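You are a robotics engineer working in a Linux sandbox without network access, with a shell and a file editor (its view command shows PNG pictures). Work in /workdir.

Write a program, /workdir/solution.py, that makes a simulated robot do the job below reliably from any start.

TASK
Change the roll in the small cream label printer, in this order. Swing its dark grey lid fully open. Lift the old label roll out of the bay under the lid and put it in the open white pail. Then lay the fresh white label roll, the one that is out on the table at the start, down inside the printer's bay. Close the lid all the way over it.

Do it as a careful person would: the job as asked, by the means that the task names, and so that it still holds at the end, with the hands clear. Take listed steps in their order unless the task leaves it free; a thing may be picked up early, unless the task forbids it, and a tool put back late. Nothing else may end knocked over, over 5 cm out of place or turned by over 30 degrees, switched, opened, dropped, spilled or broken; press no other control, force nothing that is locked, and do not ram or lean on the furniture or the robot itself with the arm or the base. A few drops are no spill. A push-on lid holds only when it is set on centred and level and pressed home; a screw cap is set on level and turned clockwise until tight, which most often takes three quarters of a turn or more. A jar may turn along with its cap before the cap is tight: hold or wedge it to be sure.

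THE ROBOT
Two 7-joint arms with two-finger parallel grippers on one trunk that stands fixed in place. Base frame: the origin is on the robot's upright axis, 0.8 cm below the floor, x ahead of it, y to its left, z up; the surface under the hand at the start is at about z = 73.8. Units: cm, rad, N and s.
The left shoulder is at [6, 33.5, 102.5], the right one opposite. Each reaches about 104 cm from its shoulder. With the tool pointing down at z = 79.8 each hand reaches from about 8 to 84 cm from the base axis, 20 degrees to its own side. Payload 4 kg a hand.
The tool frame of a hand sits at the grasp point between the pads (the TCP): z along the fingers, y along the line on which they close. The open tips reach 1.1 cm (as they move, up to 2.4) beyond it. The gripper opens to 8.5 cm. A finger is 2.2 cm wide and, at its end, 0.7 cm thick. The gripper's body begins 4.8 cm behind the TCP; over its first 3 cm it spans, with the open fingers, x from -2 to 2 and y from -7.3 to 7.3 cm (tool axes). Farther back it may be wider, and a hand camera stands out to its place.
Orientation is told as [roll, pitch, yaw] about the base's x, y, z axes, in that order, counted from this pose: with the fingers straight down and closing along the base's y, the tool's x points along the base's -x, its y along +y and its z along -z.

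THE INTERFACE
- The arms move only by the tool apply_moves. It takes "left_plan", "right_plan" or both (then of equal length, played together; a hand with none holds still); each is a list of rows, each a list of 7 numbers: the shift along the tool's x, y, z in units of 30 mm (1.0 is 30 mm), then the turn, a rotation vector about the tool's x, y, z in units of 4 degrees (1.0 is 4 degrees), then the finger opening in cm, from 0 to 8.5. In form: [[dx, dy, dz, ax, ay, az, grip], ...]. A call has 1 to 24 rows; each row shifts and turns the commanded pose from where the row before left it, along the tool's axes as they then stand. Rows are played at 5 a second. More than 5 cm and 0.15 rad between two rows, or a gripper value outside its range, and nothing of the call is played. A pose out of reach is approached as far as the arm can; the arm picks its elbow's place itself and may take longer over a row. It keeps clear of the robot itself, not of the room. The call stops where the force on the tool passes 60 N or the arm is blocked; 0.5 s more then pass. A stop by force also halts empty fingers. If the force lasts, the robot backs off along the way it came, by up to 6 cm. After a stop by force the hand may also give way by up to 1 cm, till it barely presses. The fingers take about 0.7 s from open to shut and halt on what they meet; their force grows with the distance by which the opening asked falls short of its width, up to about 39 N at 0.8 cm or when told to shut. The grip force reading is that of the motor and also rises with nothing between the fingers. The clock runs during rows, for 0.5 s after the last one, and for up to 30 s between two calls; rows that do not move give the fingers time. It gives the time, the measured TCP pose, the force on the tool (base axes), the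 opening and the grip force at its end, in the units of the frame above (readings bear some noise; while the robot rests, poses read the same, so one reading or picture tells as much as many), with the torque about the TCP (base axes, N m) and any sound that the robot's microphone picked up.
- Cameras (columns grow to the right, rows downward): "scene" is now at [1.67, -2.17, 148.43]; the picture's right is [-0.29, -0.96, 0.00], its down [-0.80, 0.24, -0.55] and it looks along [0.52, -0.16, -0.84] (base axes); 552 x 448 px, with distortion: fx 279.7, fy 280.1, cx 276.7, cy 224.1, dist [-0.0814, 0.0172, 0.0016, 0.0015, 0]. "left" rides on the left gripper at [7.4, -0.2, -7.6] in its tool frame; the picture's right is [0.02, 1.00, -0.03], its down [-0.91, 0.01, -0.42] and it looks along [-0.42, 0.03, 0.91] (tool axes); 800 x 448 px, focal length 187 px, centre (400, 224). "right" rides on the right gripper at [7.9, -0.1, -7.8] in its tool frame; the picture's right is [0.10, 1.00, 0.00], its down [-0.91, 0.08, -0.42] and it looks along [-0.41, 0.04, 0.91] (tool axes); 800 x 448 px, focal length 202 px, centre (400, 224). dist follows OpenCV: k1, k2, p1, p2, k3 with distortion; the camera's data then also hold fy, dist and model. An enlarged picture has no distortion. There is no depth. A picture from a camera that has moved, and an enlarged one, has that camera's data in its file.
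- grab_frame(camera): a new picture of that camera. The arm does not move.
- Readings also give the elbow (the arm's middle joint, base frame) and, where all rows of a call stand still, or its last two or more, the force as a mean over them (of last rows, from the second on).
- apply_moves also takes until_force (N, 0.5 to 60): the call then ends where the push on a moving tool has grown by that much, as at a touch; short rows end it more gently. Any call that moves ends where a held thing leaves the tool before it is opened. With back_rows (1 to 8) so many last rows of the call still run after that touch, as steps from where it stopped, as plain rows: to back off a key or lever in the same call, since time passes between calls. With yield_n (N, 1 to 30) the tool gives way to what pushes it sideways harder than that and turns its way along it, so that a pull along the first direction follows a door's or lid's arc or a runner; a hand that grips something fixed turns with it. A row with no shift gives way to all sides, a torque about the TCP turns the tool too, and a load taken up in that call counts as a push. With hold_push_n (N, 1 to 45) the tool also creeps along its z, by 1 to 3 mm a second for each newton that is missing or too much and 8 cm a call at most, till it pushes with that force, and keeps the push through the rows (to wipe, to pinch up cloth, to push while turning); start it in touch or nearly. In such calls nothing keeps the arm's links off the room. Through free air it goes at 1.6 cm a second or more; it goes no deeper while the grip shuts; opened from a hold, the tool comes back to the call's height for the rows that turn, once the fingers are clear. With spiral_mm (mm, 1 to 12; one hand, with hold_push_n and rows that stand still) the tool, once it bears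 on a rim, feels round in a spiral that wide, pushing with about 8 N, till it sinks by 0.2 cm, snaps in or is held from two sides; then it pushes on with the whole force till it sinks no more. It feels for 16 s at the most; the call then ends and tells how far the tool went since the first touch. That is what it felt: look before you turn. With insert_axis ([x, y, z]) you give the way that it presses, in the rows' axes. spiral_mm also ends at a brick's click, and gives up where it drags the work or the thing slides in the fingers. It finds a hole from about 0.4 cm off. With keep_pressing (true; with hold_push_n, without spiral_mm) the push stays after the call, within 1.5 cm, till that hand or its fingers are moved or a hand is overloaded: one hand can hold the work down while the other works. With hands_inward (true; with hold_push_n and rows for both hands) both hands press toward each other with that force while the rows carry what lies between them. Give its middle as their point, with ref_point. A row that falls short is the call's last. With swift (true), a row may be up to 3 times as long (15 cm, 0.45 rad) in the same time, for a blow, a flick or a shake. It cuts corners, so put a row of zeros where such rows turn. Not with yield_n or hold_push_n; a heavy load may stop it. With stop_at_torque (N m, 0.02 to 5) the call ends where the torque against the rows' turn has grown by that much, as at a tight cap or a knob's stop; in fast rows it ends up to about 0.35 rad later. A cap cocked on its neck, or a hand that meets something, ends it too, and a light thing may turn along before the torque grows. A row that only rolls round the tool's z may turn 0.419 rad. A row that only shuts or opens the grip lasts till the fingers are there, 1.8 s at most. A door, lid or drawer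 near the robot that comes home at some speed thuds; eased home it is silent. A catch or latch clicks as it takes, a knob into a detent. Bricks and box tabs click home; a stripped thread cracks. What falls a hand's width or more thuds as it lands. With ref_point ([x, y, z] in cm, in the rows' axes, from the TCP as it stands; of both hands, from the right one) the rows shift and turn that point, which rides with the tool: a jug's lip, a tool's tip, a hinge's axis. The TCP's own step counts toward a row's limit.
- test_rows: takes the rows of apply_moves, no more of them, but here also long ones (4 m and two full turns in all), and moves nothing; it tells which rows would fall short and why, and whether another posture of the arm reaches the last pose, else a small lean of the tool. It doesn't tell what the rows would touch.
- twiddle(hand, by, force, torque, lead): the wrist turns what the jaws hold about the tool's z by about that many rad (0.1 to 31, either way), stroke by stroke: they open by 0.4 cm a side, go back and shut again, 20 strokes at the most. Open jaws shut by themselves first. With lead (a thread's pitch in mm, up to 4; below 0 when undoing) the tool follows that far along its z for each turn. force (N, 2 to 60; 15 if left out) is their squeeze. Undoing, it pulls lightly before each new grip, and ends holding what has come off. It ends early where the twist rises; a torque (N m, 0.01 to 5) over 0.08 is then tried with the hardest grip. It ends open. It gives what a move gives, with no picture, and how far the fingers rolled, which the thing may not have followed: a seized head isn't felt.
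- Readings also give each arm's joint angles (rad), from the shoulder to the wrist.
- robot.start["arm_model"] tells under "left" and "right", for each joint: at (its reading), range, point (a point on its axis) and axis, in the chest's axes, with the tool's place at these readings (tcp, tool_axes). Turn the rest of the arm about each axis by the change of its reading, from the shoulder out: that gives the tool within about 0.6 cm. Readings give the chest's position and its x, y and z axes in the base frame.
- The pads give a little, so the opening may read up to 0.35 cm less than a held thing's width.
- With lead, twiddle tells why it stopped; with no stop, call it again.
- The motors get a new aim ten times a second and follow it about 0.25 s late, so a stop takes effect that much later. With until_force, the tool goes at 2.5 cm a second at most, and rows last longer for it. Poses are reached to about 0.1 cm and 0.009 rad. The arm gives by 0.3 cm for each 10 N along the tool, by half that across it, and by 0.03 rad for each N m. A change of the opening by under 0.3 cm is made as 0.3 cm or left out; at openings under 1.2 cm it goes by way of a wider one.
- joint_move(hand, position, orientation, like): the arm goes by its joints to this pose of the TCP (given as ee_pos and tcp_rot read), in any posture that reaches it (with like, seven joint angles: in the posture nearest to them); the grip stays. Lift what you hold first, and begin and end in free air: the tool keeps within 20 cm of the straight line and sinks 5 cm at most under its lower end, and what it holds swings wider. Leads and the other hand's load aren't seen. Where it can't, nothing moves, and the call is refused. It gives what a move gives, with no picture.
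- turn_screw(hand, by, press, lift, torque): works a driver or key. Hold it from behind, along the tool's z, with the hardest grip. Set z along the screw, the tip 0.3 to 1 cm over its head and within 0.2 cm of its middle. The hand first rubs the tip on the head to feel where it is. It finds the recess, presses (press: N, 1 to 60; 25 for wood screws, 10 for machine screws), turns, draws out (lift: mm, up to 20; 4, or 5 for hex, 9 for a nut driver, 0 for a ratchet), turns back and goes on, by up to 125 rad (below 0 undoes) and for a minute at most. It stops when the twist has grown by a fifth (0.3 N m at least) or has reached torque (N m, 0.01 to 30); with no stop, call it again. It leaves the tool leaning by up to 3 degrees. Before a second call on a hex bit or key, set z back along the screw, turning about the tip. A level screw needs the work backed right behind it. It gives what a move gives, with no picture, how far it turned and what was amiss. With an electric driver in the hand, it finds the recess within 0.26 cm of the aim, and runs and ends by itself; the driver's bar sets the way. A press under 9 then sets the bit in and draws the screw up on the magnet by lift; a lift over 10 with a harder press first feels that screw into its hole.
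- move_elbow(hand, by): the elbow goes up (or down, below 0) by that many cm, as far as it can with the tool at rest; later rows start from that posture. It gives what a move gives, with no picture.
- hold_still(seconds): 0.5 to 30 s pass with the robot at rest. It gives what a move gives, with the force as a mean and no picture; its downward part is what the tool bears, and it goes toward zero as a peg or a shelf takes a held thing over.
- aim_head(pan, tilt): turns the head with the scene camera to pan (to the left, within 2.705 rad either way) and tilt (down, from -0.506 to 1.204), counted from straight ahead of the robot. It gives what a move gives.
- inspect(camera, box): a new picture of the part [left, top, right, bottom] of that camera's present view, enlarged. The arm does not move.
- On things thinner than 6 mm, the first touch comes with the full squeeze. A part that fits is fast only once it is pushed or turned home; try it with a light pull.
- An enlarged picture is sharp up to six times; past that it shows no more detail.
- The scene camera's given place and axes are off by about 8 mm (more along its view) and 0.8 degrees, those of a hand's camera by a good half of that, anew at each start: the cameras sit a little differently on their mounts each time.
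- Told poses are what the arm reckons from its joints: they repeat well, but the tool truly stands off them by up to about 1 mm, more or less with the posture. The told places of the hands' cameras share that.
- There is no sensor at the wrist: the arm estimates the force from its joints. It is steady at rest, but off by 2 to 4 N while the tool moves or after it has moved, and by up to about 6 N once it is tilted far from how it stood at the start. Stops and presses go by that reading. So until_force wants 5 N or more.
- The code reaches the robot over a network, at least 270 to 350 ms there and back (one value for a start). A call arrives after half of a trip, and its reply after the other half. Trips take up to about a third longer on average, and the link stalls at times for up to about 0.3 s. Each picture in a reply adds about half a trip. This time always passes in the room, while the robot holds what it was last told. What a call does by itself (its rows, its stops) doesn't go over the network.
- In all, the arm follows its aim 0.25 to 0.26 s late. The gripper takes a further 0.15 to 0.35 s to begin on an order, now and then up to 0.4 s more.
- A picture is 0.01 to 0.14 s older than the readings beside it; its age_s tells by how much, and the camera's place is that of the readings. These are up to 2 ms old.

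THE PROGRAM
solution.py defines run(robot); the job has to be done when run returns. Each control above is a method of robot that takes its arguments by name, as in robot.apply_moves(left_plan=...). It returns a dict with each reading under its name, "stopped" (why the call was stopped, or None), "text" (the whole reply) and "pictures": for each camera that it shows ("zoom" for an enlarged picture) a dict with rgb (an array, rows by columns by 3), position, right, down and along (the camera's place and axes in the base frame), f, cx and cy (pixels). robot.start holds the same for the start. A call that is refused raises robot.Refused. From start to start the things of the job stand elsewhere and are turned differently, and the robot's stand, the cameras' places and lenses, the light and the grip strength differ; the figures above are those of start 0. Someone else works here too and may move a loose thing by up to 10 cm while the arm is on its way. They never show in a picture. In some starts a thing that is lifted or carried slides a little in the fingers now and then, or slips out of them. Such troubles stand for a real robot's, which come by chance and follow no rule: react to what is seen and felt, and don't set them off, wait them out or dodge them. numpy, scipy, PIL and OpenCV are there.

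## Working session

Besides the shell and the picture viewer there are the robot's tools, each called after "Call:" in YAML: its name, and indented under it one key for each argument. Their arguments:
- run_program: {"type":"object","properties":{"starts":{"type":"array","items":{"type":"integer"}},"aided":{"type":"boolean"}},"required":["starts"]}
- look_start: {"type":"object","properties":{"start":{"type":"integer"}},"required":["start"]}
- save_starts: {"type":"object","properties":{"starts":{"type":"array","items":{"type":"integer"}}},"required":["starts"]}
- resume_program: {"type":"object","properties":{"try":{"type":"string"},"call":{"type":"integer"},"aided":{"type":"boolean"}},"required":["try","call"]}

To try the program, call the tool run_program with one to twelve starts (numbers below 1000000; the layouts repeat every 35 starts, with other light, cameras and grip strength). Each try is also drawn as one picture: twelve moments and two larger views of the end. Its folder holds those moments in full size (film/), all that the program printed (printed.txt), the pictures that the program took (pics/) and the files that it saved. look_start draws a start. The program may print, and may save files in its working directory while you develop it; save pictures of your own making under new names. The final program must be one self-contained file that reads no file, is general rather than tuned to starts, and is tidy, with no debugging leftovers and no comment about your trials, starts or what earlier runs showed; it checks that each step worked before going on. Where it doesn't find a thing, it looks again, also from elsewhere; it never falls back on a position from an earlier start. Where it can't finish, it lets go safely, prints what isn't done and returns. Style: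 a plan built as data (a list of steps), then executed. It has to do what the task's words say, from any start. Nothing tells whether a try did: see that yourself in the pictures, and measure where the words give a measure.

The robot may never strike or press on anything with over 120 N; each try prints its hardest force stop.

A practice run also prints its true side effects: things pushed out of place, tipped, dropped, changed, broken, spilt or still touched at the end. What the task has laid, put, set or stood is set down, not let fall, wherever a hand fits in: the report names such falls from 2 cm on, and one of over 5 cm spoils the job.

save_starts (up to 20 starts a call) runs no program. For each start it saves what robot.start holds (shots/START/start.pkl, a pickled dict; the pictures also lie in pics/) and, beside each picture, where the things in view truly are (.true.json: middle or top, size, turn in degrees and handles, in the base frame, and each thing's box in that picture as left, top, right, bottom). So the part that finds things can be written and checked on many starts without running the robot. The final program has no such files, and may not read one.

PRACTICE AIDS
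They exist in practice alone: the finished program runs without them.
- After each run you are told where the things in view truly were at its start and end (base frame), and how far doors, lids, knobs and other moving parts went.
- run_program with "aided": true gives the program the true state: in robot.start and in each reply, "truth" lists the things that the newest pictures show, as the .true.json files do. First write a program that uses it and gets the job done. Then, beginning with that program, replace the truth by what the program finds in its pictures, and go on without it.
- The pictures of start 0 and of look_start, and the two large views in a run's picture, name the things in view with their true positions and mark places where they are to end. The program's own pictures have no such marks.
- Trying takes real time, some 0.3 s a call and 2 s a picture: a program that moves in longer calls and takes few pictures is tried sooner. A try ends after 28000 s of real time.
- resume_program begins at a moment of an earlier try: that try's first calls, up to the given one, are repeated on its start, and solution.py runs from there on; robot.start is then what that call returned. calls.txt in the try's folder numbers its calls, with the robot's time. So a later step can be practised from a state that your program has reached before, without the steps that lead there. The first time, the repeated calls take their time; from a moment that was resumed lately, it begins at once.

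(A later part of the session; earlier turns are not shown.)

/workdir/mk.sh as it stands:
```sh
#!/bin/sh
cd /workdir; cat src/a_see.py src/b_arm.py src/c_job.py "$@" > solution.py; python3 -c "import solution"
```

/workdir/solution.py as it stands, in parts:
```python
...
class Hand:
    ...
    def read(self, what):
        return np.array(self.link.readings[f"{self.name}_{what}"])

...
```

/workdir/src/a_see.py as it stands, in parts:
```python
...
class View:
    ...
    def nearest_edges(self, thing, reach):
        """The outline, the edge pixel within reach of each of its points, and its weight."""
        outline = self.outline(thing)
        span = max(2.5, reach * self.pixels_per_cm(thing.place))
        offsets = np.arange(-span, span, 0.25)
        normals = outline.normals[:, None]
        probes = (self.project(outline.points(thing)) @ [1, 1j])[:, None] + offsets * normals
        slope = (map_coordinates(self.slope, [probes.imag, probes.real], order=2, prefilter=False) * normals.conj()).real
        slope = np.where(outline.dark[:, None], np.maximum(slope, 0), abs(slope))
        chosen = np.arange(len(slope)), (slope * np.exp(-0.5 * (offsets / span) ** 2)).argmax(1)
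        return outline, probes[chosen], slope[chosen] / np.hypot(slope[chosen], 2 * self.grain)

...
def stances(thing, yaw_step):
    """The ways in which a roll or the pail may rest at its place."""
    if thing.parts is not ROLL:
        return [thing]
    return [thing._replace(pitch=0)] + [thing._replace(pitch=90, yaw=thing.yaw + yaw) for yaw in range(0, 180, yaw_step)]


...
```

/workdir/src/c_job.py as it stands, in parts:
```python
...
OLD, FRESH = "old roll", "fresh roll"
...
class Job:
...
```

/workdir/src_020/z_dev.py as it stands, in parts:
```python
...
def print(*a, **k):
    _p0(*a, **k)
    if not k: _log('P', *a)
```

```bash
cd /workdir && cat src/b_arm.py
```

```text
# ------------------------------------------------------------------ arms

WIDE, PAD_HALF, TIP_THICKNESS = 8.5, 1.1, 0.7
WRIST, KNUCKLES, CAMERA = np.array([[0, 0, -31], [0, 0, -7], [7.6, 0, -7.7]])  # in the tool's frame
LEAST_REACH, EASY_REACH, FULL_REACH = 25.5, 68.5, 71.5  # from the shoulder to the wrist
REST_ANGLES = np.array([-0.4, 0.3, 0, 1.12, 0, 1.55, 0.4])  # rad; out to the side, with the elbow up


class Pose(namedtuple("Pose", "place axes")):
    def at(self, local):
        return self.place + self.axes @ local

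    def shifted(self, by):
        return Pose(self.place + by, self.axes)


def attitude(heading, lean):
    """Tool axes with the fingers leaning from straight down toward the heading, and the camera on that side."""
    return turn(UP, heading) @ turn(LEFT, -lean) @ np.diag([1, -1, -1])


def pose_with(local, point, axes):
    """The pose that brings a point of the tool to a point in the room."""
    return Pose(point - axes @ local, axes)


def tip_reach(opening):
    """How far the fingertips reach beyond the TCP; they swing on links."""
    return np.sqrt(5.75 ** 2 - (opening / 2 - 0.57) ** 2) - 3.3


def gripper_boxes(pose, opening):
    """Boxes round the gripper; the last one holds its camera."""
    half, tip = opening / 2, tip_reach(opening)
    finger = [((-PAD_HALF, half, tip - 3.8), (PAD_HALF, half + 1.2, tip)),
              ((-1.9, half - 1, -5.5), (1.9, half + 3.1, tip - 3.8)),
              ((-2, 0, -9.5), (2, 6.8, -4.8))]
    body = [((-3.7, -3.7, -31), (3.7, 3.7, -7.8)), ((-5.8, -2.3, -12), (9.5, 2.3, -7.8))]
    return [Box(pose.place, pose.axes * [1, side, 1], np.array(low), np.array(high))
            for side, spans in [(-1, finger), (1, finger + body)] for low, high in spans]


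def waypoints(start, poses, step):
    """Poses on straight lines from start through the given ones, at most step and 7 degrees apart."""
    found = []
    for end in poses:
        spin = Rotation.from_matrix(start.axes.T @ end.axes).as_rotvec(degrees=True)
        count = int(max(norm(end.place - start.place) / step, norm(spin) / 7)) + 1
        found += [Pose(start.place + share * (end.place - start.place), start.axes @ turn(spin, share))
                  for share in np.arange(1, count + 1) / count]
        start = end
    return found


class Link:
    """The robot, its latest readings and the number of clicks that it has heard."""

    def __init__(self, robot):
        self.robot, self.readings, self.clicks = robot, dict(robot.start), 0

    def call(self, control, **arguments):
        try:
            reply = getattr(self.robot, control)(**arguments)
        except self.robot.Refused as refusal:
            raise Mishap(f"{control} was refused: {refusal}") from refusal
        self.readings.update(reply)
        self.clicks += "click" in reply["text"]
        return reply


class Hand:
    def __init__(self, link, name, side):
        self.link, self.name, self.side = link, name, side
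        self.shoulder = np.array([6, side * 33.5, 102.5])
        self.rest = self.pose_at(REST_ANGLES)
        self.opening = WIDE
        self.load = None  # the name of the roll that it has taken
        self.grasp = None  # that roll's middle in the tool's frame
        self.taken_at = None  # the pose in which it took that roll

    def read(self, what):
        return np.array(self.link.readings[f"{self.name}_{what}"])

    @property
    def pose(self):
        return Pose(self.read("ee_pos"), Rotation.from_euler("xyz", self.read("tcp_rot")).as_matrix() * [-1, 1, -1])

    @property
    def width(self):
        return float(self.read("grip_width"))

    @property
    def gripping(self):
        return self.width > self.opening + 0.25

    @property
    def resting(self):
        return norm(self.pose.place - self.rest.place) < 2

    def pose_at(self, angles):
        """The tool's pose at these joint angles."""
        model = self.link.readings["arm_model"][self.name]
        place, axes = np.array(model["tcp"]), np.transpose(model["tool_axes"])
        for point, axis, change in list(zip(model["point"], model["axis"], angles - model["at"]))[::-1]:
            spin = turn(np.array(axis), np.degrees(change))
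            place, axes = point + spin @ (place - point), spin @ axes
        return Pose(place + self.link.readings["chest position"], axes)

    def strain(self, pose):
        """How far the wrist lies outside the range in which the arm moves freely."""
        arm = pose.at(WRIST) - self.shoulder
        return max(norm(arm) - EASY_REACH, 32 - norm(arm[:2]), 20 - arm[0], 0)

    def reaching(self, local, point, heading, lean, flattest=59):
        """Like pose_with, for the lean nearest to the given one that suits the arm."""
        leans = sorted(range(-10, flattest + 1), key=lambda other: abs(other - lean))
        return min((pose_with(local, point, attitude(heading, other)) for other in leans), key=self.strain)

    def vantage(self, point, heading, lean, distance):
        """A pose from which the hand's camera sees a point past the fingers and their load."""
        sight = turn(LEFT, 3) @ UP * (distance + 8) if self.load else turn(LEFT, -12) @ UP * distance
        return self.reaching(CAMERA + sight, point, heading, lean, flattest=44)

    def eased(self, pose):
        """The pose, shifted level as far as it takes to bring it within reach."""
        *level, height = pose.at(WRIST) - self.shoulder
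        out = np.clip(norm(level), LEAST_REACH, np.sqrt(max(FULL_REACH ** 2 - height ** 2, LEAST_REACH ** 2)))
        return pose.shifted(np.append(level, 0) * (out / norm(level) - 1))

    def play(self, rows, guard=None):
        limit = {"until_force": guard} if guard else {}
        for first in range(0, len(rows), 24):
            plan = [[*map(float, row), self.opening] for row in rows[first:first + 24]]
            reply = self.link.call("apply_moves", **{f"{self.name}_plan": plan}, **limit)
            if self.load and not self.gripping:
                raise Mishap(f"the {self.load} has left the fingers")
            if reply["stopped"]:
                return

    def grip(self, opening):
        self.opening = float(np.clip(opening, 0, WIDE))
        self.play([np.zeros(6)])

    def seize(self, width, name):
        self.grip(width - 2)
        if abs(self.width - width) > 0.6:
            raise Mishap(f"the fingers have missed the {name}")

    def move(self, poses, step=4, guard=None):
        """Head through the poses, till the force has grown by guard."""
        route = [self.pose] + waypoints(self.pose, poses, step)
        self.play([[*(end.place - start.place) @ start.axes / 3,
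                    *Rotation.from_matrix(start.axes.T @ end.axes).as_rotvec(degrees=True) / 4]
                   for start, end in zip(route, route[1:])], guard)

    def nudge(self, by, step=1.5):
        self.move([self.pose.shifted(by)], step)

    def go(self, pose, step=0.5):
        """Feel the way to a pose."""
        for _ in range(3):
            self.move([pose], step, guard=10)
            if norm(self.pose.place - pose.place) < 0.25:
                return
        raise Mishap(f"the {self.name} hand was held up on its way")

    def press(self, force):
        """Push down till the force is reached, aiming a little inward, since the arm gives outward."""
        outward = turn(UP, bearing(self.pose.place - self.shoulder)) @ AHEAD
        self.move([self.pose.shifted(-8 * UP - 1.4 * outward)], step=0.35, guard=force)

    def progress(self, route):
        """The index of the route's pose that the hand is nearest to."""
        return int(np.argmin([norm(pose.place - self.pose.place) for pose in route]))

    def bend(self, angles):
        place, axes = self.pose_at(angles)
        self.link.call("joint_move", hand=self.name, position=place.tolist(), like=angles.tolist(),
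                       orientation=Rotation.from_matrix(axes * [-1, 1, -1]).as_euler("xyz").tolist())

    def unwind(self):
        """Go to the rest pose by the joints: at once, or else in stages."""
        try:
            self.bend(REST_ANGLES)
        except Mishap:
            for angles in np.linspace(self.read("joint angles"), REST_ANGLES, 5)[1:]:
                self.bend(angles)
```

```bash
cd /workdir && head -c 29000 src/c_job.py
```

```text
# ------------------------------------------------------------------ the job

OLD, FRESH = "old roll", "fresh roll"
# The support that ends a search at once, that finds a thing, and that confirms it where it is expected.
CERTAIN, SURE, LIKELY = 0.85, 0.65, 0.5
PANS, TILT = (0, 0.5, -0.5), 0.95  # rad
BENCH = np.array([55, 0, 82])  # the middle of the room that the arms work in
FRONT = np.array([-8, 0, 2])  # the point of the printer that cameras aim at
CORNERS = np.array(list(product(np.linspace(0, 1, 4), repeat=3)))


class Job:
    def __init__(self, robot):
        self.link = Link(robot)
        self.hands = [Hand(self.link, "left", 1), Hand(self.link, "right", -1)]
        self.mount_errors = {camera: np.zeros(6) for camera in MOUNT_SLACK}
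        self.things = {}  # each thing as it was last seen or left
        self.table = self.scale = None
        self.measured = False

    @property
    def printer(self):
        return self.things["printer"]

    @property
    def carrier(self):
        return next((hand for hand in self.hands if hand.load), None)

    def hand_near(self, name):
        return self.carrier or min(self.hands, key=lambda hand: norm(self.things[name].place - hand.shoulder))

    def on_table(self, point, height):
        return np.append(point[:2], self.table + self.scale * height)

    def roll_in_bay(self):
        return Thing(ROLL, self.printer.at(CRADLE), self.printer.yaw + 90, self.scale, 90)

    def roll_in_pail(self):
        return Thing(ROLL, self.on_table(self.things["pail"].place, PAIL_FLOOR + ROLL_RADIUS), 90, self.scale, 90)

    def roll_in_hand(self, hand):
        return self.things[hand.load]._replace(place=hand.pose.at(hand.grasp), yaw=bearing(hand.pose.axes[:, 1]))

    def is_in_bay(self, roll):
        return norm(roll.place - self.roll_in_bay().place) < 2.5

    def is_in_pail(self, roll):
        return norm(roll.place - self.roll_in_pail().place) < PAIL_RADIUS - 2

    def bedded(self, thing):
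        """A roll over the bay or the pail, at the height at which it rests in there; anything else as it is."""
        for bed in (self.roll_in_bay(), self.roll_in_pail()) if thing.parts is ROLL else ():
            if norm((bed.place - thing.place)[:2]) < 2 * ROLL_RADIUS:
                return thing.shifted((bed.place - thing.place) * UP)
        return thing

    # ---- getting about

    def crowding(self, poses, but=None, grasp=None):
        """How much nearer than 1.5 cm a hand at these poses, or its roll, comes to any thing but one."""
        points = [box.origin + (box.low + CORNERS * (box.high - box.low)) @ box.axes.T
                  for pose in poses for box in gripper_boxes(pose, WIDE)]
        if grasp is not None:
            points += [pose.at(grasp) + (2 * CORNERS - 1) * ROLL_RADIUS * self.scale for pose in poses]
        points = np.vstack(points)
        boxes = [box for name, thing in self.things.items() if name != but for box in thing.boxes().values()]
        return max(0, *(1.5 - box.distance(points).min() for box in boxes))

    def awkwardness(self, hand, poses, name):
        return max(map(hand.strain, poses)) + 10 * self.crowding(poses, but=name)

    def handiest(self, hand, poses, name):
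        return min(poses, key=lambda pose: self.awkwardness(hand, [pose], name))

    def travel(self, hand, pose, heights=(17, 24)):
        """Go up, across at the first of the heights that is clear, and down to a pose."""
        for height in heights:
            start, end = (hand.eased(low.shifted(UP * max(self.table + self.scale * height - low.place[2], 0)))
                          for low in (hand.pose, pose))
            route = [start] + [hand.eased(point) for point in waypoints(start, [end], 3.9)]
            if not self.crowding(route, hand.load, hand.grasp):
                break
        for _ in range(3):
            hand.move(route + [hand.eased(pose)], step=2 if hand.load else 4)
            if norm(hand.pose.place - hand.eased(pose).place) < 1:
                return
            route = route[hand.progress(route):]
        raise Mishap(f"the {hand.name} hand didn't get where it was sent")

    def park(self, but=None):
        for hand in self.hands:
            if hand is not but and not hand.resting:
                self.travel(hand, hand.rest, heights=[24])
                if not hand.load:
                    hand.unwind()

    def raise_hands(self):
        for hand in self.hands:
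            hand.unwind()

    # ---- looking

    def picture(self, camera, box=None):
        if box is None:
            picture = self.link.call("grab_frame", camera=camera)["pictures"][camera]
        else:
            picture = self.link.call("inspect", camera=camera, box=box)["pictures"]["zoom"]
        screens = [box for hand in self.hands for box in gripper_boxes(hand.pose, hand.width)[:-1]]
        return View(picture, camera, self.mount_errors, screens)

    def view_of(self, thing, camera, box=None):
        """A new picture, with all that may hide the thing in it."""
        view, hand = self.picture(camera, box), self.carrier
        if thing.parts is not PRINTER:
            view.screens += self.printer.solids().values()
        if thing.parts is not ROLL and hand:
            half = self.scale * np.array([ROLL_RADIUS, ROLL_WIDTH / 2, ROLL_RADIUS])
            view.screens.append(Box(hand.pose.at(hand.grasp), hand.pose.axes @ turn(LEFT, -35), -half, half))
        return view

    def close_up(self, thing, view):
        pixels = view.project(np.vstack([thing.at(part.points, part.hinged) for part in thing.parts.values()]))
        margin = 5 * view.pixels_per_cm(thing.place)
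        low, high = np.clip([pixels.min(0) - margin, pixels.max(0) + margin], 0, view.size).astype(int)
        if min(high - low) < 16 or max((high - low) / view.size) > 0.7:
            return view
        return self.view_of(thing, view.camera, low.tolist() + high.tolist())

    def sight(self, camera, expected, half, apart_from=None, tries=3):
        """The thing as a camera shows it within about half of the expected place, and the view; or None twice."""
        view = self.view_of(expected, camera)
        passed = [apart_from.place] if apart_from else []
        best, found = SURE, (None, None)
        for guess in map(self.bedded, proposals(view, expected, half, self.measured)):
            if all(norm(guess.place - place) > 4 for place in passed):
                close = self.close_up(guess, view)
                thing = refined(guess, close, self.measured)
                support = close.support(thing)
                if support > best and (thing.parts is not ROLL or close.may_show(thing)):
                    best, found = support, (thing, close)
                passed.append(guess.place)
                tries -= 1
            if not tries or best > CERTAIN:
                break
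        return found

    def sweep(self, expected, apart_from=None):
        """Sightings of a thing by the head's camera, as it looks over the table."""
        for pan in PANS:
            self.park()
            self.link.call("aim_head", pan=pan, tilt=TILT)
            thing, view = self.sight("scene", expected, 64, apart_from, tries=6)
            if thing:
                yield thing, view

    def look(self, hand, expected, half=8, apart_from=None):
        """Look for a thing near the expected place with a hand's camera, from two sides if need be."""
        self.park(but=hand)
        if expected.parts is PRINTER:
            point, lean = expected.at(FRONT), 42
        else:
            point, lean = expected.at(UP * (PAIL_HEIGHT if expected.parts is PAIL else 0)), 12
        heading = bearing(point - hand.shoulder) / 2
        for aside in (0, 1):
            self.travel(hand, hand.vantage(point, heading - 40 * aside * hand.side, lean + 12 * aside, 28))
            thing = self.sight(hand.name, expected, half, apart_from)[0]
            if thing:
                return thing
        return None

    def find(self, hand, name):
        """Find a thing with a hand's camera: where it was last, or else where the head's camera sees it."""
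        last, other = self.things[name], self.things.get({OLD: FRESH, FRESH: OLD}.get(name))
        anywhere = last._replace(place=np.append(BENCH[:2], last.place[2]))
        hideouts = []
        if last.parts is ROLL:  # it may have fallen into the bay, or onto something
            anywhere = last._replace(place=self.on_table(BENCH, ROLL_RADIUS))
            hideouts = [self.roll_in_bay()] + [last._replace(place=self.on_table(last.place, ROLL_RADIUS + rise))
                                               for rise in (2, 4, 6, 8, 10)]
        for lead in chain([last], (thing for thing, _ in self.sweep(anywhere, other)), hideouts):
            thing = self.look(hand, lead, apart_from=other)
            if thing:
                self.things[name] = thing
                return thing
        raise Mishap(f"the {name} is nowhere to be seen")

    def locate(self, name):
        return self.find(self.hand_near(name), name)

    def confirmed(self, hand, thing, sags=(0,)):
        """The thing as the hand's camera shows it from close by, or None if it has gone."""
        view = self.view_of(thing, hand.name)
        slack = [1, 1, 0.5, 5, 0, 0] if thing.parts is ROLL else [1, 1, 0, 0, 0, 0]
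        guesses = [view.best_match([thing.shifted(-sag * UP)], 1.2, 0.3)[1] for sag in sags]
        thing = max((fit(guess, [view], slack, (0.25, 0.1)) for guess in guesses), key=view.support)
        return thing if view.support(thing) > LIKELY else None

    def approach(self, hand, name, pose, way_in):
        """Hover by a pose at a thing and make sure that it is still there. Returns the corrected pose."""
        self.park(but=hand)
        self.travel(hand, pose.shifted(-way_in))
        before, now = self.things[name], self.confirmed(hand, self.things[name])
        if not now or norm(now.place - before.place) > 0.9:
            raise Mishap(f"the {name} isn't where it was")
        self.things[name] = now
        pose = pose.shifted(now.place - before.place)
        hand.go(pose.shifted(-way_in))
        return pose

    def measure_printer(self):
        """Fit the printer and the camera mounts to views from the head and from both hands."""
        for printer, view in self.sweep(Thing(PRINTER, BENCH - KEY, 0, 1)):
            sightings, views = [printer], [view]
            self.take_as_printer(printer)
            for hand, (aside, lean, distance) in product(self.hands, [(0, 20, 34), (-55, 32, 28), (55, 32, 24)]):
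                self.park(but=hand)
                point = self.printer.at(FRONT)
                heading = bearing(point - hand.shoulder) - aside * hand.side
                self.travel(hand, hand.vantage(point, heading, lean, distance))
                printer, view = self.sight(hand.name, self.printer._replace(scale=1), 0)
                if printer:
                    sightings.append(printer)
                    views.append(view)
                    self.take_as_printer(crossed(sightings, views))
            if all(sum(view.camera == hand.name for view in views) >= 2 for hand in self.hands):
                self.take_as_printer(fit(self.printer, views, [2, 2, 2, 5, 0.1, 5], sightings=sightings))
                if min(view.support(self.printer) for view in views) > SURE:
                    self.measured, self.things[OLD] = True, self.roll_in_bay()
                    return
                self.mount_errors.update({camera: np.zeros(6) for camera in MOUNT_SLACK})
        raise Mishap("the printer wasn't seen well enough")

    def take_as_printer(self, printer):
        self.things["printer"], self.scale = printer, printer.scale
        self.table = printer.place[2] - printer.scale * HINGE_HEIGHT

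    def spot(self, name, parts, height):
        """Find a thing on the table with the head's camera."""
        for thing, _ in self.sweep(Thing(parts, self.on_table(BENCH, height), 0, self.scale), self.things[OLD]):
            self.things[name] = thing
            return
        raise Mishap(f"the {name} is nowhere to be seen")

    # ---- the lid

    def pinch(self, hand, angle, corner):
        """The pose in which a corner of the pads (1: the far one, -1: the near one) has the tab by its sides."""
        tab = self.printer._replace(pitch=angle).at([LID_FRONT - 0.85 / self.scale, 0, TAB_HEIGHT], True)
        pad = [0.7 * corner, 0, tip_reach(TAB_WIDTH * self.scale) - 0.4]
        return hand.reaching(pad, tab, self.printer.yaw, 28 + angle / 12)

    def swing(self, goal):
        """Swing the lid by its tab to an angle."""
        hand, start, width = self.hand_near("printer"), self.printer.pitch, TAB_WIDTH * self.scale
        corner = 1 if start + goal < LID_OPEN else -1
        way_in = self.printer.axes() @ [3, 0, -6]
        hand.grip(width + 1.4)
        hand.go(self.approach(hand, "printer", self.pinch(hand, start, corner), way_in))
        hand.seize(width, "tab")
        angles = np.linspace(start, goal, int(abs(goal - start) / 2.5) + 2)
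        hand.move([self.pinch(hand, angle, corner) for angle in angles[1:]])
        hand.grip(width + 1.4)
        hand.nudge(-way_in)
        if abs(self.locate("printer").pitch - goal) > 10:
            raise Mishap("the lid hasn't followed the hand")

    def prying(self, hand, roll, tilt):
        """The pose with one fingertip on the deck under the tab, rolled onto its edge and tilted by so much."""
        axes = attitude(0, 90 - tilt) @ turn(UP, hand.side * (90 - roll))
        back, left, up = axes @ np.transpose([[x, hand.side * (WIDE / 2 + y), tip_reach(WIDE)]
                                              for x in (-PAD_HALF, PAD_HALF) for y in (0, TIP_THICKNESS)])
        tip = self.printer.axes() @ [back.max() + 0.15, left.mean(), up.min()]
        return Pose(self.printer.at([LID_FRONT, BETWEEN_KEYS, DECK]) - tip, self.printer.axes() @ axes)

    def unlatch_lid(self, last_tilt):
        """Twist a fingertip between the deck and the tab; a pull on a stiff catch would lift the printer."""
        if self.printer.pitch > LID_LATCHED:
            return
        hand = next(hand for hand in self.hands if hand is not self.hand_near("pail"))
        stroke = [(roll, 26 - roll / 9) for roll in range(0, 73, 9)] + [(72, last_tilt)]
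        way_in = self.printer.axes() @ [3, 0, -5]
        first, *twist = [self.prying(hand, *angles) for angles in stroke]
        route = [first.shifted(self.printer.axes() @ [back, 0, 0.4]) for back in (-1.8, 0)] + twist
        hand.grip(WIDE)
        self.approach(hand, "printer", first, way_in)
        hand.go(route[0])
        hand.move(route[1:2], step=0.3, guard=10)
        hand.move(twist, step=0.3, guard=30)
        hand.move(route[hand.progress(route)::-1] + [first.shifted(-way_in)], step=0.8)
        self.find(hand, "printer")

    def raise_lid(self):
        if self.printer.pitch <= LID_LATCHED:
            raise Mishap("the catch hasn't let go")
        if self.printer.pitch < 45:
            self.swing(55)
        self.swing(LID_OPEN + 1.5)

    def lid_is_open(self):
        return self.locate("printer").pitch > LID_OPEN - 2.5

    def lower_lid(self):
        for goal in (52, 8):
            if self.printer.pitch > goal + 10:
                self.swing(goal)

    def press_lid_home(self):
        """Press on the lid's front, harder each time, till its catch clicks."""
        hand, clicks = self.hand_near("printer"), self.link.clicks
        spot = self.printer.at([LID_FRONT + 0.9, 0, LID_TOP + 0.4], True)
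        pose = hand.reaching([-PAD_HALF, 0, tip_reach(0)], spot, self.printer.yaw, 12)
        hand.grip(0)
        hand.go(self.approach(hand, "printer", pose, -3 * UP))
        for force in (15, 30, 44, 57):
            if self.link.clicks == clicks:
                hand.press(force)
        hand.nudge(5 * UP)
        hand.grip(WIDE)

    def lid_is_shut(self):
        return self.locate("printer").pitch <= LID_LATCHED

    # ---- the rolls

    def grab(self, hand, name, width):
        hand.seize(width * self.scale, name)
        hand.load, hand.taken_at = name, hand.pose
        hand.grasp = (self.things[name].place - hand.pose.place) @ hand.pose.axes * [1, 0, 1]

    def set_down(self, hand, pose, room=0.45):
        """Lower the roll till it bears, near this pose, and open the fingers by so much."""
        hand.move([pose.shifted(1.8 * UP)], step=0.5, guard=10)
        for _ in range(3):
            hand.move([pose.shifted(-0.8 * UP)], step=0.22, guard=7)
            if hand.pose.place[2] < pose.place[2] + 0.6:
                break
        if norm(hand.pose.place - pose.place) > 3:
            raise Mishap(f"the {hand.load} was held up on its way down")
        self.things[hand.load] = self.roll_in_hand(hand)
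        hand.load = hand.grasp = None
        hand.grip(hand.width + room)

    def take_by_side(self, name):
        """If the roll stands, take it across its round side."""
        hand = self.hand_near(name)
        if hand.load or self.find(hand, name).pitch:
            return
        roll = self.things[name]
        if self.is_in_bay(roll) or self.is_in_pail(roll):
            raise Mishap(f"there is no room to tip the {name} over")
        headings = sorted(range(20, 160, 5), key=lambda heading: abs(heading - 90))
        poses = [Pose(roll.place + 0.3 * UP, attitude(-hand.side * heading, 55)) for heading in headings]
        pose = self.handiest(hand, poses, name)
        hand.grip(WIDE)
        hand.go(self.approach(hand, name, pose, 5 * pose.axes[:, 2] - 3 * UP))
        self.grab(hand, name, 2 * ROLL_RADIUS)

    def tip_over(self, name):
        """Turn a roll that was taken standing by a quarter, and lay it down close by."""
        hand, roll = self.carrier, self.things[name]
        if roll.pitch:
            return

        def laying(bed):
            return pose_with(hand.grasp, bed, attitude(-90 * hand.side, -35))

        def cost(bed):
            poses = laying(bed), self.top_grip(hand, bed, 0)
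            return self.awkwardness(hand, poses, name) + 0.3 * norm(bed - roll.place)

        pose = laying(min(roll.at(UP * (ROLL_RADIUS - ROLL_WIDTH / 2)) + grid(12, 3), key=cost))
        self.travel(hand, pose.shifted(3 * UP), heights=(7, 17, 24))
        self.set_down(hand, pose, room=WIDE)
        hand.nudge(-7 * pose.axes[:, 2])
        if not self.find(hand, name).pitch:
            raise Mishap(f"the {name} still stands")

    def top_grip(self, hand, middle, heading):
        return hand.reaching([0, 0, tip_reach(ROLL_WIDTH * self.scale)], middle + UP, heading, 18)

    def take(self, name, beside):
        """Lift a roll from above, with the hand that is nearer to the thing named beside."""
        if self.carrier:
            return
        hand = self.hand_near(beside)
        roll = self.find(hand, name)
        if self.is_in_pail(roll):
            raise Mishap(f"the {name} lies in the pail")
        middle, width, headings = roll.place, ROLL_WIDTH, [wrap(roll.yaw + 90, 180)]
        if self.is_in_bay(roll):  # keep off its walls
            middle = middle + np.clip(self.roll_in_bay().place - middle, -0.4, 0.4) * [1, 1, 0]
        if not roll.pitch:
            width, headings = 2 * ROLL_RADIUS, sorted(range(-90, 91, 10), key=abs)
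        pose = self.handiest(hand, [self.top_grip(hand, middle, heading) for heading in headings], name)
        hand.grip(width * self.scale + 1.2)
        pose = self.approach(hand, name, pose, -6 * UP)
        hand.go(pose.shifted(2 * UP))
        hand.grip(width * self.scale + 0.4)  # the bay leaves no more room for the fingers
        hand.move([pose], step=0.4, guard=12)
        self.grab(hand, name, width)
        hand.nudge(8 * UP, step=1)

    def regauge(self, hand):
        """See where the roll now sits between the fingers."""
        roll = self.confirmed(hand, self.roll_in_hand(hand), sags=(0, 0.6, 1.2, 1.8, 2.4))
        if roll:
            hand.grasp = (roll.place - hand.pose.place) @ hand.pose.axes * [1, 0, 1]

    def set_in_pail(self):
        hand, bed = self.carrier, self.roll_in_pail().place
        heading = bearing(bed - hand.shoulder) / 2
        poses = [pose_with(hand.grasp, bed, attitude(heading, lean)) for lean in range(6, -9, -2)]
        centred = [pose.shifted((bed - pose.at(KNUCKLES)) * [1, 1, 0]) for pose in poses]  # they only just fit in
        pose = max(centred, key=lambda pose: min(norm(pose.at(WRIST) - hand.shoulder), LEAST_REACH))
        way_in = -UP * (PAIL_HEIGHT * self.scale + 2.5)
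        pose = self.approach(hand, "pail", pose, way_in)
        self.regauge(hand)
        self.set_down(hand, pose.shifted((bed - pose.at(hand.grasp)) * UP))
        hand.go(pose.shifted(-way_in))

    def lay_in_bay(self):
        hand, way_in = self.carrier, -UP * 9.5 * self.scale
        pose = hand.reaching(hand.grasp, self.roll_in_bay().place, self.printer.yaw, 20)
        self.approach(hand, "printer", pose, way_in)
        self.regauge(hand)
        pose = pose_with(hand.grasp, self.roll_in_bay().place, pose.axes)
        hand.go(pose.shifted(-0.8 * way_in))
        self.set_down(hand, pose)
        hand.nudge(-way_in, step=1)

    def old_roll_is_in_pail(self):
        self.locate("pail")
        roll = self.look(self.hand_near("pail"), self.roll_in_pail(), half=0)
        return roll is not None and self.is_in_pail(roll)

    def fresh_roll_is_in_bay(self):
        self.locate("printer")
        roll = self.look(self.hand_near("printer"), self.roll_in_bay(), half=0)
        return roll is not None and roll.pitch > 0 and self.is_in_bay(roll)

    # ---- after a mishap

    def back_off(self):
        """Note where a lost roll fell, and draw the hands back from what they touch."""
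        for hand in self.hands:
            if hand.load and not hand.gripping:
                roll = self.roll_in_hand(hand)
                self.things[hand.load] = roll._replace(place=self.on_table(roll.place, ROLL_RADIUS))
                hand.load = hand.grasp = None
            if not hand.load and hand.gripping:
                hand.grip(hand.width + 1)
        for hand in self.hands:
            if not hand.resting:
                hand.nudge(5 * UP)

    def put_back(self):
        """Set a roll that is still held down where it was taken."""
        hand = self.carrier
        if hand:
            self.travel(hand, hand.taken_at.shifted(9 * UP))
            self.set_down(hand, hand.taken_at)


# ------------------------------------------------------------------ the plan

Step = namedtuple("Step", "text actions check", defaults=(None,))
ATTEMPTS = 5

PLAN = [
    Step("raise the hands out of the view", [(Job.raise_hands,)]),
    Step("measure the printer", [(Job.measure_printer,)]),
    Step("find the pail", [(Job.spot, "pail", PAIL, 0)]),
    Step("find the fresh roll", [(Job.spot, FRESH, ROLL, ROLL_WIDTH / 2)]),
    Step("swing the lid fully open",
         [(Job.locate, "printer"), (Job.unlatch_lid, 16), (Job.unlatch_lid, 6), (Job.raise_lid,)],
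         Job.lid_is_open),
    Step("put the old roll in the pail",
         [(Job.locate, "pail"), (Job.take, OLD, "pail"), (Job.set_in_pail,)],
         Job.old_roll_is_in_pail),
    Step("lay the fresh roll in the bay",
         [(Job.locate, "printer"), (Job.take_by_side, FRESH), (Job.tip_over, FRESH),
          (Job.take, FRESH, FRESH), (Job.lay_in_bay,)],
         Job.fresh_roll_is_in_bay),
    Step("close the lid", [(Job.lower_lid,), (Job.press_lid_home,)], Job.lid_is_shut),
    Step("take the hands away", [(Job.park,)]),
]
GIVE_UP = Step("let go and take the hands away", [(Job.back_off,), (Job.put_back,), (Job.park,)])


def carry_out(job, step):
    """Do a step, and do it again till its check is passed. Returns whether it is done."""
    for attempt in range(ATTEMPTS):
        try:
            if attempt:
                job.back_off()
                if step.check and not job.carrier and step.check(job):
                    return True
            for action, *arguments in step.actions:
                action(job, *arguments)
            if step.check and not step.check(job):
                raise Mishap("it doesn't look done")
            return True
        except Mishap as mishap:
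            print(f"Trying to {step.text}: {mishap}.")
    return False


def run(robot):
    job = Job(robot)
    for number, step in enumerate(PLAN):
        if not carry_out(job, step):
            carry_out(job, GIVE_UP)
            print("Not done:", "; ".join(left.text for left in PLAN[number:]))
            return
    print("The roll is changed.")
```

```bash
cd /workdir && python3 - <<'EOF'
import re
p='src/c_job.py'
s=open(p).read()
old='''         [(Job.locate, "printer"), (Job.take_by_side, FRESH), (Job.tip_over, FRESH),
          (Job.take, FRESH, FRESH), (Job.lay_in_bay,)],'''
new='''         [(Job.take_by_side, FRESH), (Job.tip_over, FRESH),
          (Job.locate, "printer"), (Job.take, FRESH, FRESH), (Job.lay_in_bay,)],'''
assert old in s
open(p,'w').write(s.replace(old,new))
EOF
./mk.sh; wc solution.py; awk 'length>118{print FILENAME": "FNR": "length}' solution.py; python3 -m pyflakes solution.py 2>&1 | head
python3 - <<'EOF'
import ast,re,collections
src=open('/workdir/solution.py').read()
t=ast.parse(src)
names=set()
for n in ast.walk(t):
    if isinstance(n,(ast.FunctionDef,ast.ClassDef)): names.add(n.name)
    if isinstance(n,ast.Name) and isinstance(n.ctx,ast.Store): names.add(n.id)
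    if isinstance(n,ast.Attribute) and isinstance(n.ctx,ast.Store): names.add(n.attr)
    if isinstance(n,ast.alias): names.add(n.asname or n.name)
    if isinstance(n,ast.arg): names.add(n.arg)
for n in sorted(names):
    c=len(re.findall(r'\b'+re.escape(n)+r'\b',src))
    if c<2: print('once:',n)
EOF
cat rep.py | head -60; cat src/z_dev.py; ls runs | tail -5
```

```text
 1095  5944 52487 solution.py
solution.py: 275: 121
solution.py: 363: 121
python3.13: No module named pyflakes
import sys,re,glob,collections,numpy as np
# per-caller summary of supports and errors
D=collections.defaultdict(list)
for f in sorted(sum([glob.glob(f'runs/{p}/log.txt') for p in sys.argv[1:]],[])):
    for l in open(f):
        m=re.match(r'\d+ V (\d+) (\S+) (\w+) (\w+) sup (\S+) \[.*?\] yaw \S+ s \S+ p (\S+)(?: err \[(.*?)\])?',l)
        if m:
            e=np.array(m[7].split(),float) if m[7] else np.zeros(3)
            D[(m[4],m[2][-32:],m[3]=='scene')].append((float(m[5]),np.hypot(*e[:2]),abs(e[2]),f[5:-8].replace('_start',':')+'/'+m[1]))
for k,v in sorted(D.items()):
    v.sort(); w=max(v,key=lambda x:x[1])
    print(k[0],k[1],len(v),'low',[(x[0],x[3]) for x in v[:2]],'med %.2f'%np.median([x[0] for x in v]),'xy %.2f/%.2f'%(np.median([x[1] for x in v]),w[1]),w[3],'z %.2f'%max(x[2] for x in v))


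# ---- dev only
import pickle as _pk, time as _tm, inspect as _ins
np.set_printoptions(precision=2, suppress=True, linewidth=200)
_S = dict(n=0, truth=[], link=None)
def _log(*a):
    with open('log.txt', 'a') as f: print(int(_S['link'].readings['t']) if _S['link'] else 0, *a, file=f)
def _who():
    return '/'.join([f.function for f in _ins.stack(0)[2:9] if f.function not in ('play', 'move', 'carry_out', 'run', '<module>', '_call')][:3][::-1])
_c0 = Link.call
def _call(self, control, **a):
    _S['link'] = self
    r = _c0(self, control, **a)
    if r.get('truth') and r.get('pictures'): _S['truth'] = r['truth']
    if r.get('pictures'): _S['pic'] = r['pictures']
    h = a.get('hand') or ('left' if 'left_plan' in a else 'right' if 'right_plan' in a else None)
    if h:
        L = self.readings
        _log('M', _who(), h[0], np.round(L[h+'_ee_pos'], 1), 'F', np.round(L[h+'_ft_force']).astype(int), 'w', L[h+'_grip_width'], int(L[h+'_grip_force']), 'q', np.round(L[h+'_joint angles'], 1),
             *['!'+l[:100] for l in r['text'].split('\n') if not l.startswith(('t:', 'left_', 'right_', 'chest', 'head', 'left joints', 'right joints'))])
    return r
Link.call = _call
def _err(t):
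    T = _S['truth']
    if t.parts is PRINTER:
        for x in T:
            if x['name'] == 'printer lid': return 'err', t.place - x['pivot'], 'lid %.1f' % x['now']
        return ()
    c = t.at(UP*6.77) if t.parts is PAIL else t.place
    X = [x for x in T if x['name'] == ('small pail' if t.parts is PAIL else 'label roll')]
    if not X: return ()
    x = min(X, key=lambda x: norm(c - x['centre'])); return 'err', c - x['centre'], x['yaw'], x['tilt']
_v0 = View.__init__
def _vi(self, picture, *a, **k):
    _v0(self, picture, *a, **k); self.raw = {k: v for k, v in picture.items() if k != 'rgb' and k != 'dist'}
View.__init__ = _vi
_s0 = View.support
def _sup(self, t):
    v = _s0(self, t); _S['n'] += 1
    kind = 'printer' if t.parts is PRINTER else 'pail' if t.parts is PAIL else 'roll'
    _log('V', _S['n'], _who(), self.camera, kind, 'sup %.2f' % v, t.place.round(1), 'yaw %.1f s %.3f p %.1f' % t[2:], *_err(t))
    im = self.rgb.copy()
    for u in self.project(self.outline(t).points(t)): cv2.circle(im, tuple(np.round(u*16).astype(int)), 16, (255, 255, 0), -1, cv2.LINE_AA, 4)
    cv2.putText(im, '%d %s %.2f' % (_S['n'], kind, v), (5, 25), 0, .9, (255, 0, 255), 2)
    cv2.imwrite('v%03d.jpg' % _S['n'], im[..., ::-1])
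    _pk.dump(dict(pic=dict(self.raw, rgb=cv2.imencode('.png', self.rgb)[1]), camera=self.camera, errors=self.mount_errors, screens=[tuple(b) for b in self.screens], kind=kind, thing=tuple(t)[1:], truth=_S['truth'], who=_who(), sup=v), open('v%03d.pkl' % _S['n'], 'wb'))
    return v
View.support = _sup
_p0 = print
def print(*a, **k):
    _p0(*a, **k)
    if not k: _log('P', *a)
024_start8
025_start0
025_start21
025_start3
025_start34
```

```bash
cd /workdir && python3 - <<'EOF'
p='src/a_see.py'
s=open(p).read()
old='''        slope = (map_coordinates(self.slope, [probes.imag, probes.real], order=2, prefilter=False) * normals.conj()).real
'''
new='''        slope = map_coordinates(self.slope, [probes.imag, probes.real], order=2, prefilter=False)
        slope = (slope * normals.conj()).real
'''
assert old in s; s=s.replace(old,new)
old='''    return [thing._replace(pitch=0)] + [thing._replace(pitch=90, yaw=thing.yaw + yaw) for yaw in range(0, 180, yaw_step)]
'''
new='''    lying = [thing._replace(pitch=90, yaw=thing.yaw + yaw) for yaw in range(0, 180, yaw_step)]
    return [thing._replace(pitch=0)] + lying
'''
assert old in s; s=s.replace(old,new)
open(p,'w').write(s)
EOF
./mk.sh src/z_dev.py; tail -3 solution.py; cat qs.py; df -h /workdir | tail -1
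```

```text
def print(*a, **k):
    _p0(*a, **k)
    if not k: _log('P', *a)
import re,glob,sys,numpy as np,collections
np.set_printoptions(precision=1,suppress=True)
D=collections.defaultdict(list)
for f in sorted(sum([glob.glob(f'runs/{p}/log.txt') for p in sys.argv[1:]],[])):
    for l in open(f):
        m=re.match(r'\d+ M (\S+) (\w) \[(.*?)\] F \[(.*?)\].* q \[(.*?)\](.*)',l)
        if m:
            D[(m[1].replace('_run_code/',''),m[2])].append((np.array(m[5].split(),float),np.linalg.norm(np.array(m[4].split(),float)),f[5:-8]))
            if 'reach' in m[6] or 'block' in m[6]: print(f[5:-8],l[:60],m[6][:110])
for k,v in sorted(D.items()):
    q=np.array([x[0] for x in v]); F=max(v,key=lambda x:x[1])
    lim=np.array([3.05,2.2,3.05,2.53,3.05,2.04,3.05]); mar=(lim-abs(q)).min(0)
    if mar.min()<0.25 or q[:,5].min()<0.1 or F[1]>9: print(*k,'margin',mar,'q6',q[:,5].min(),'F %.0f'%F[1],F[2])
/dev/vda        252G  6.5G   75G   8% /
```

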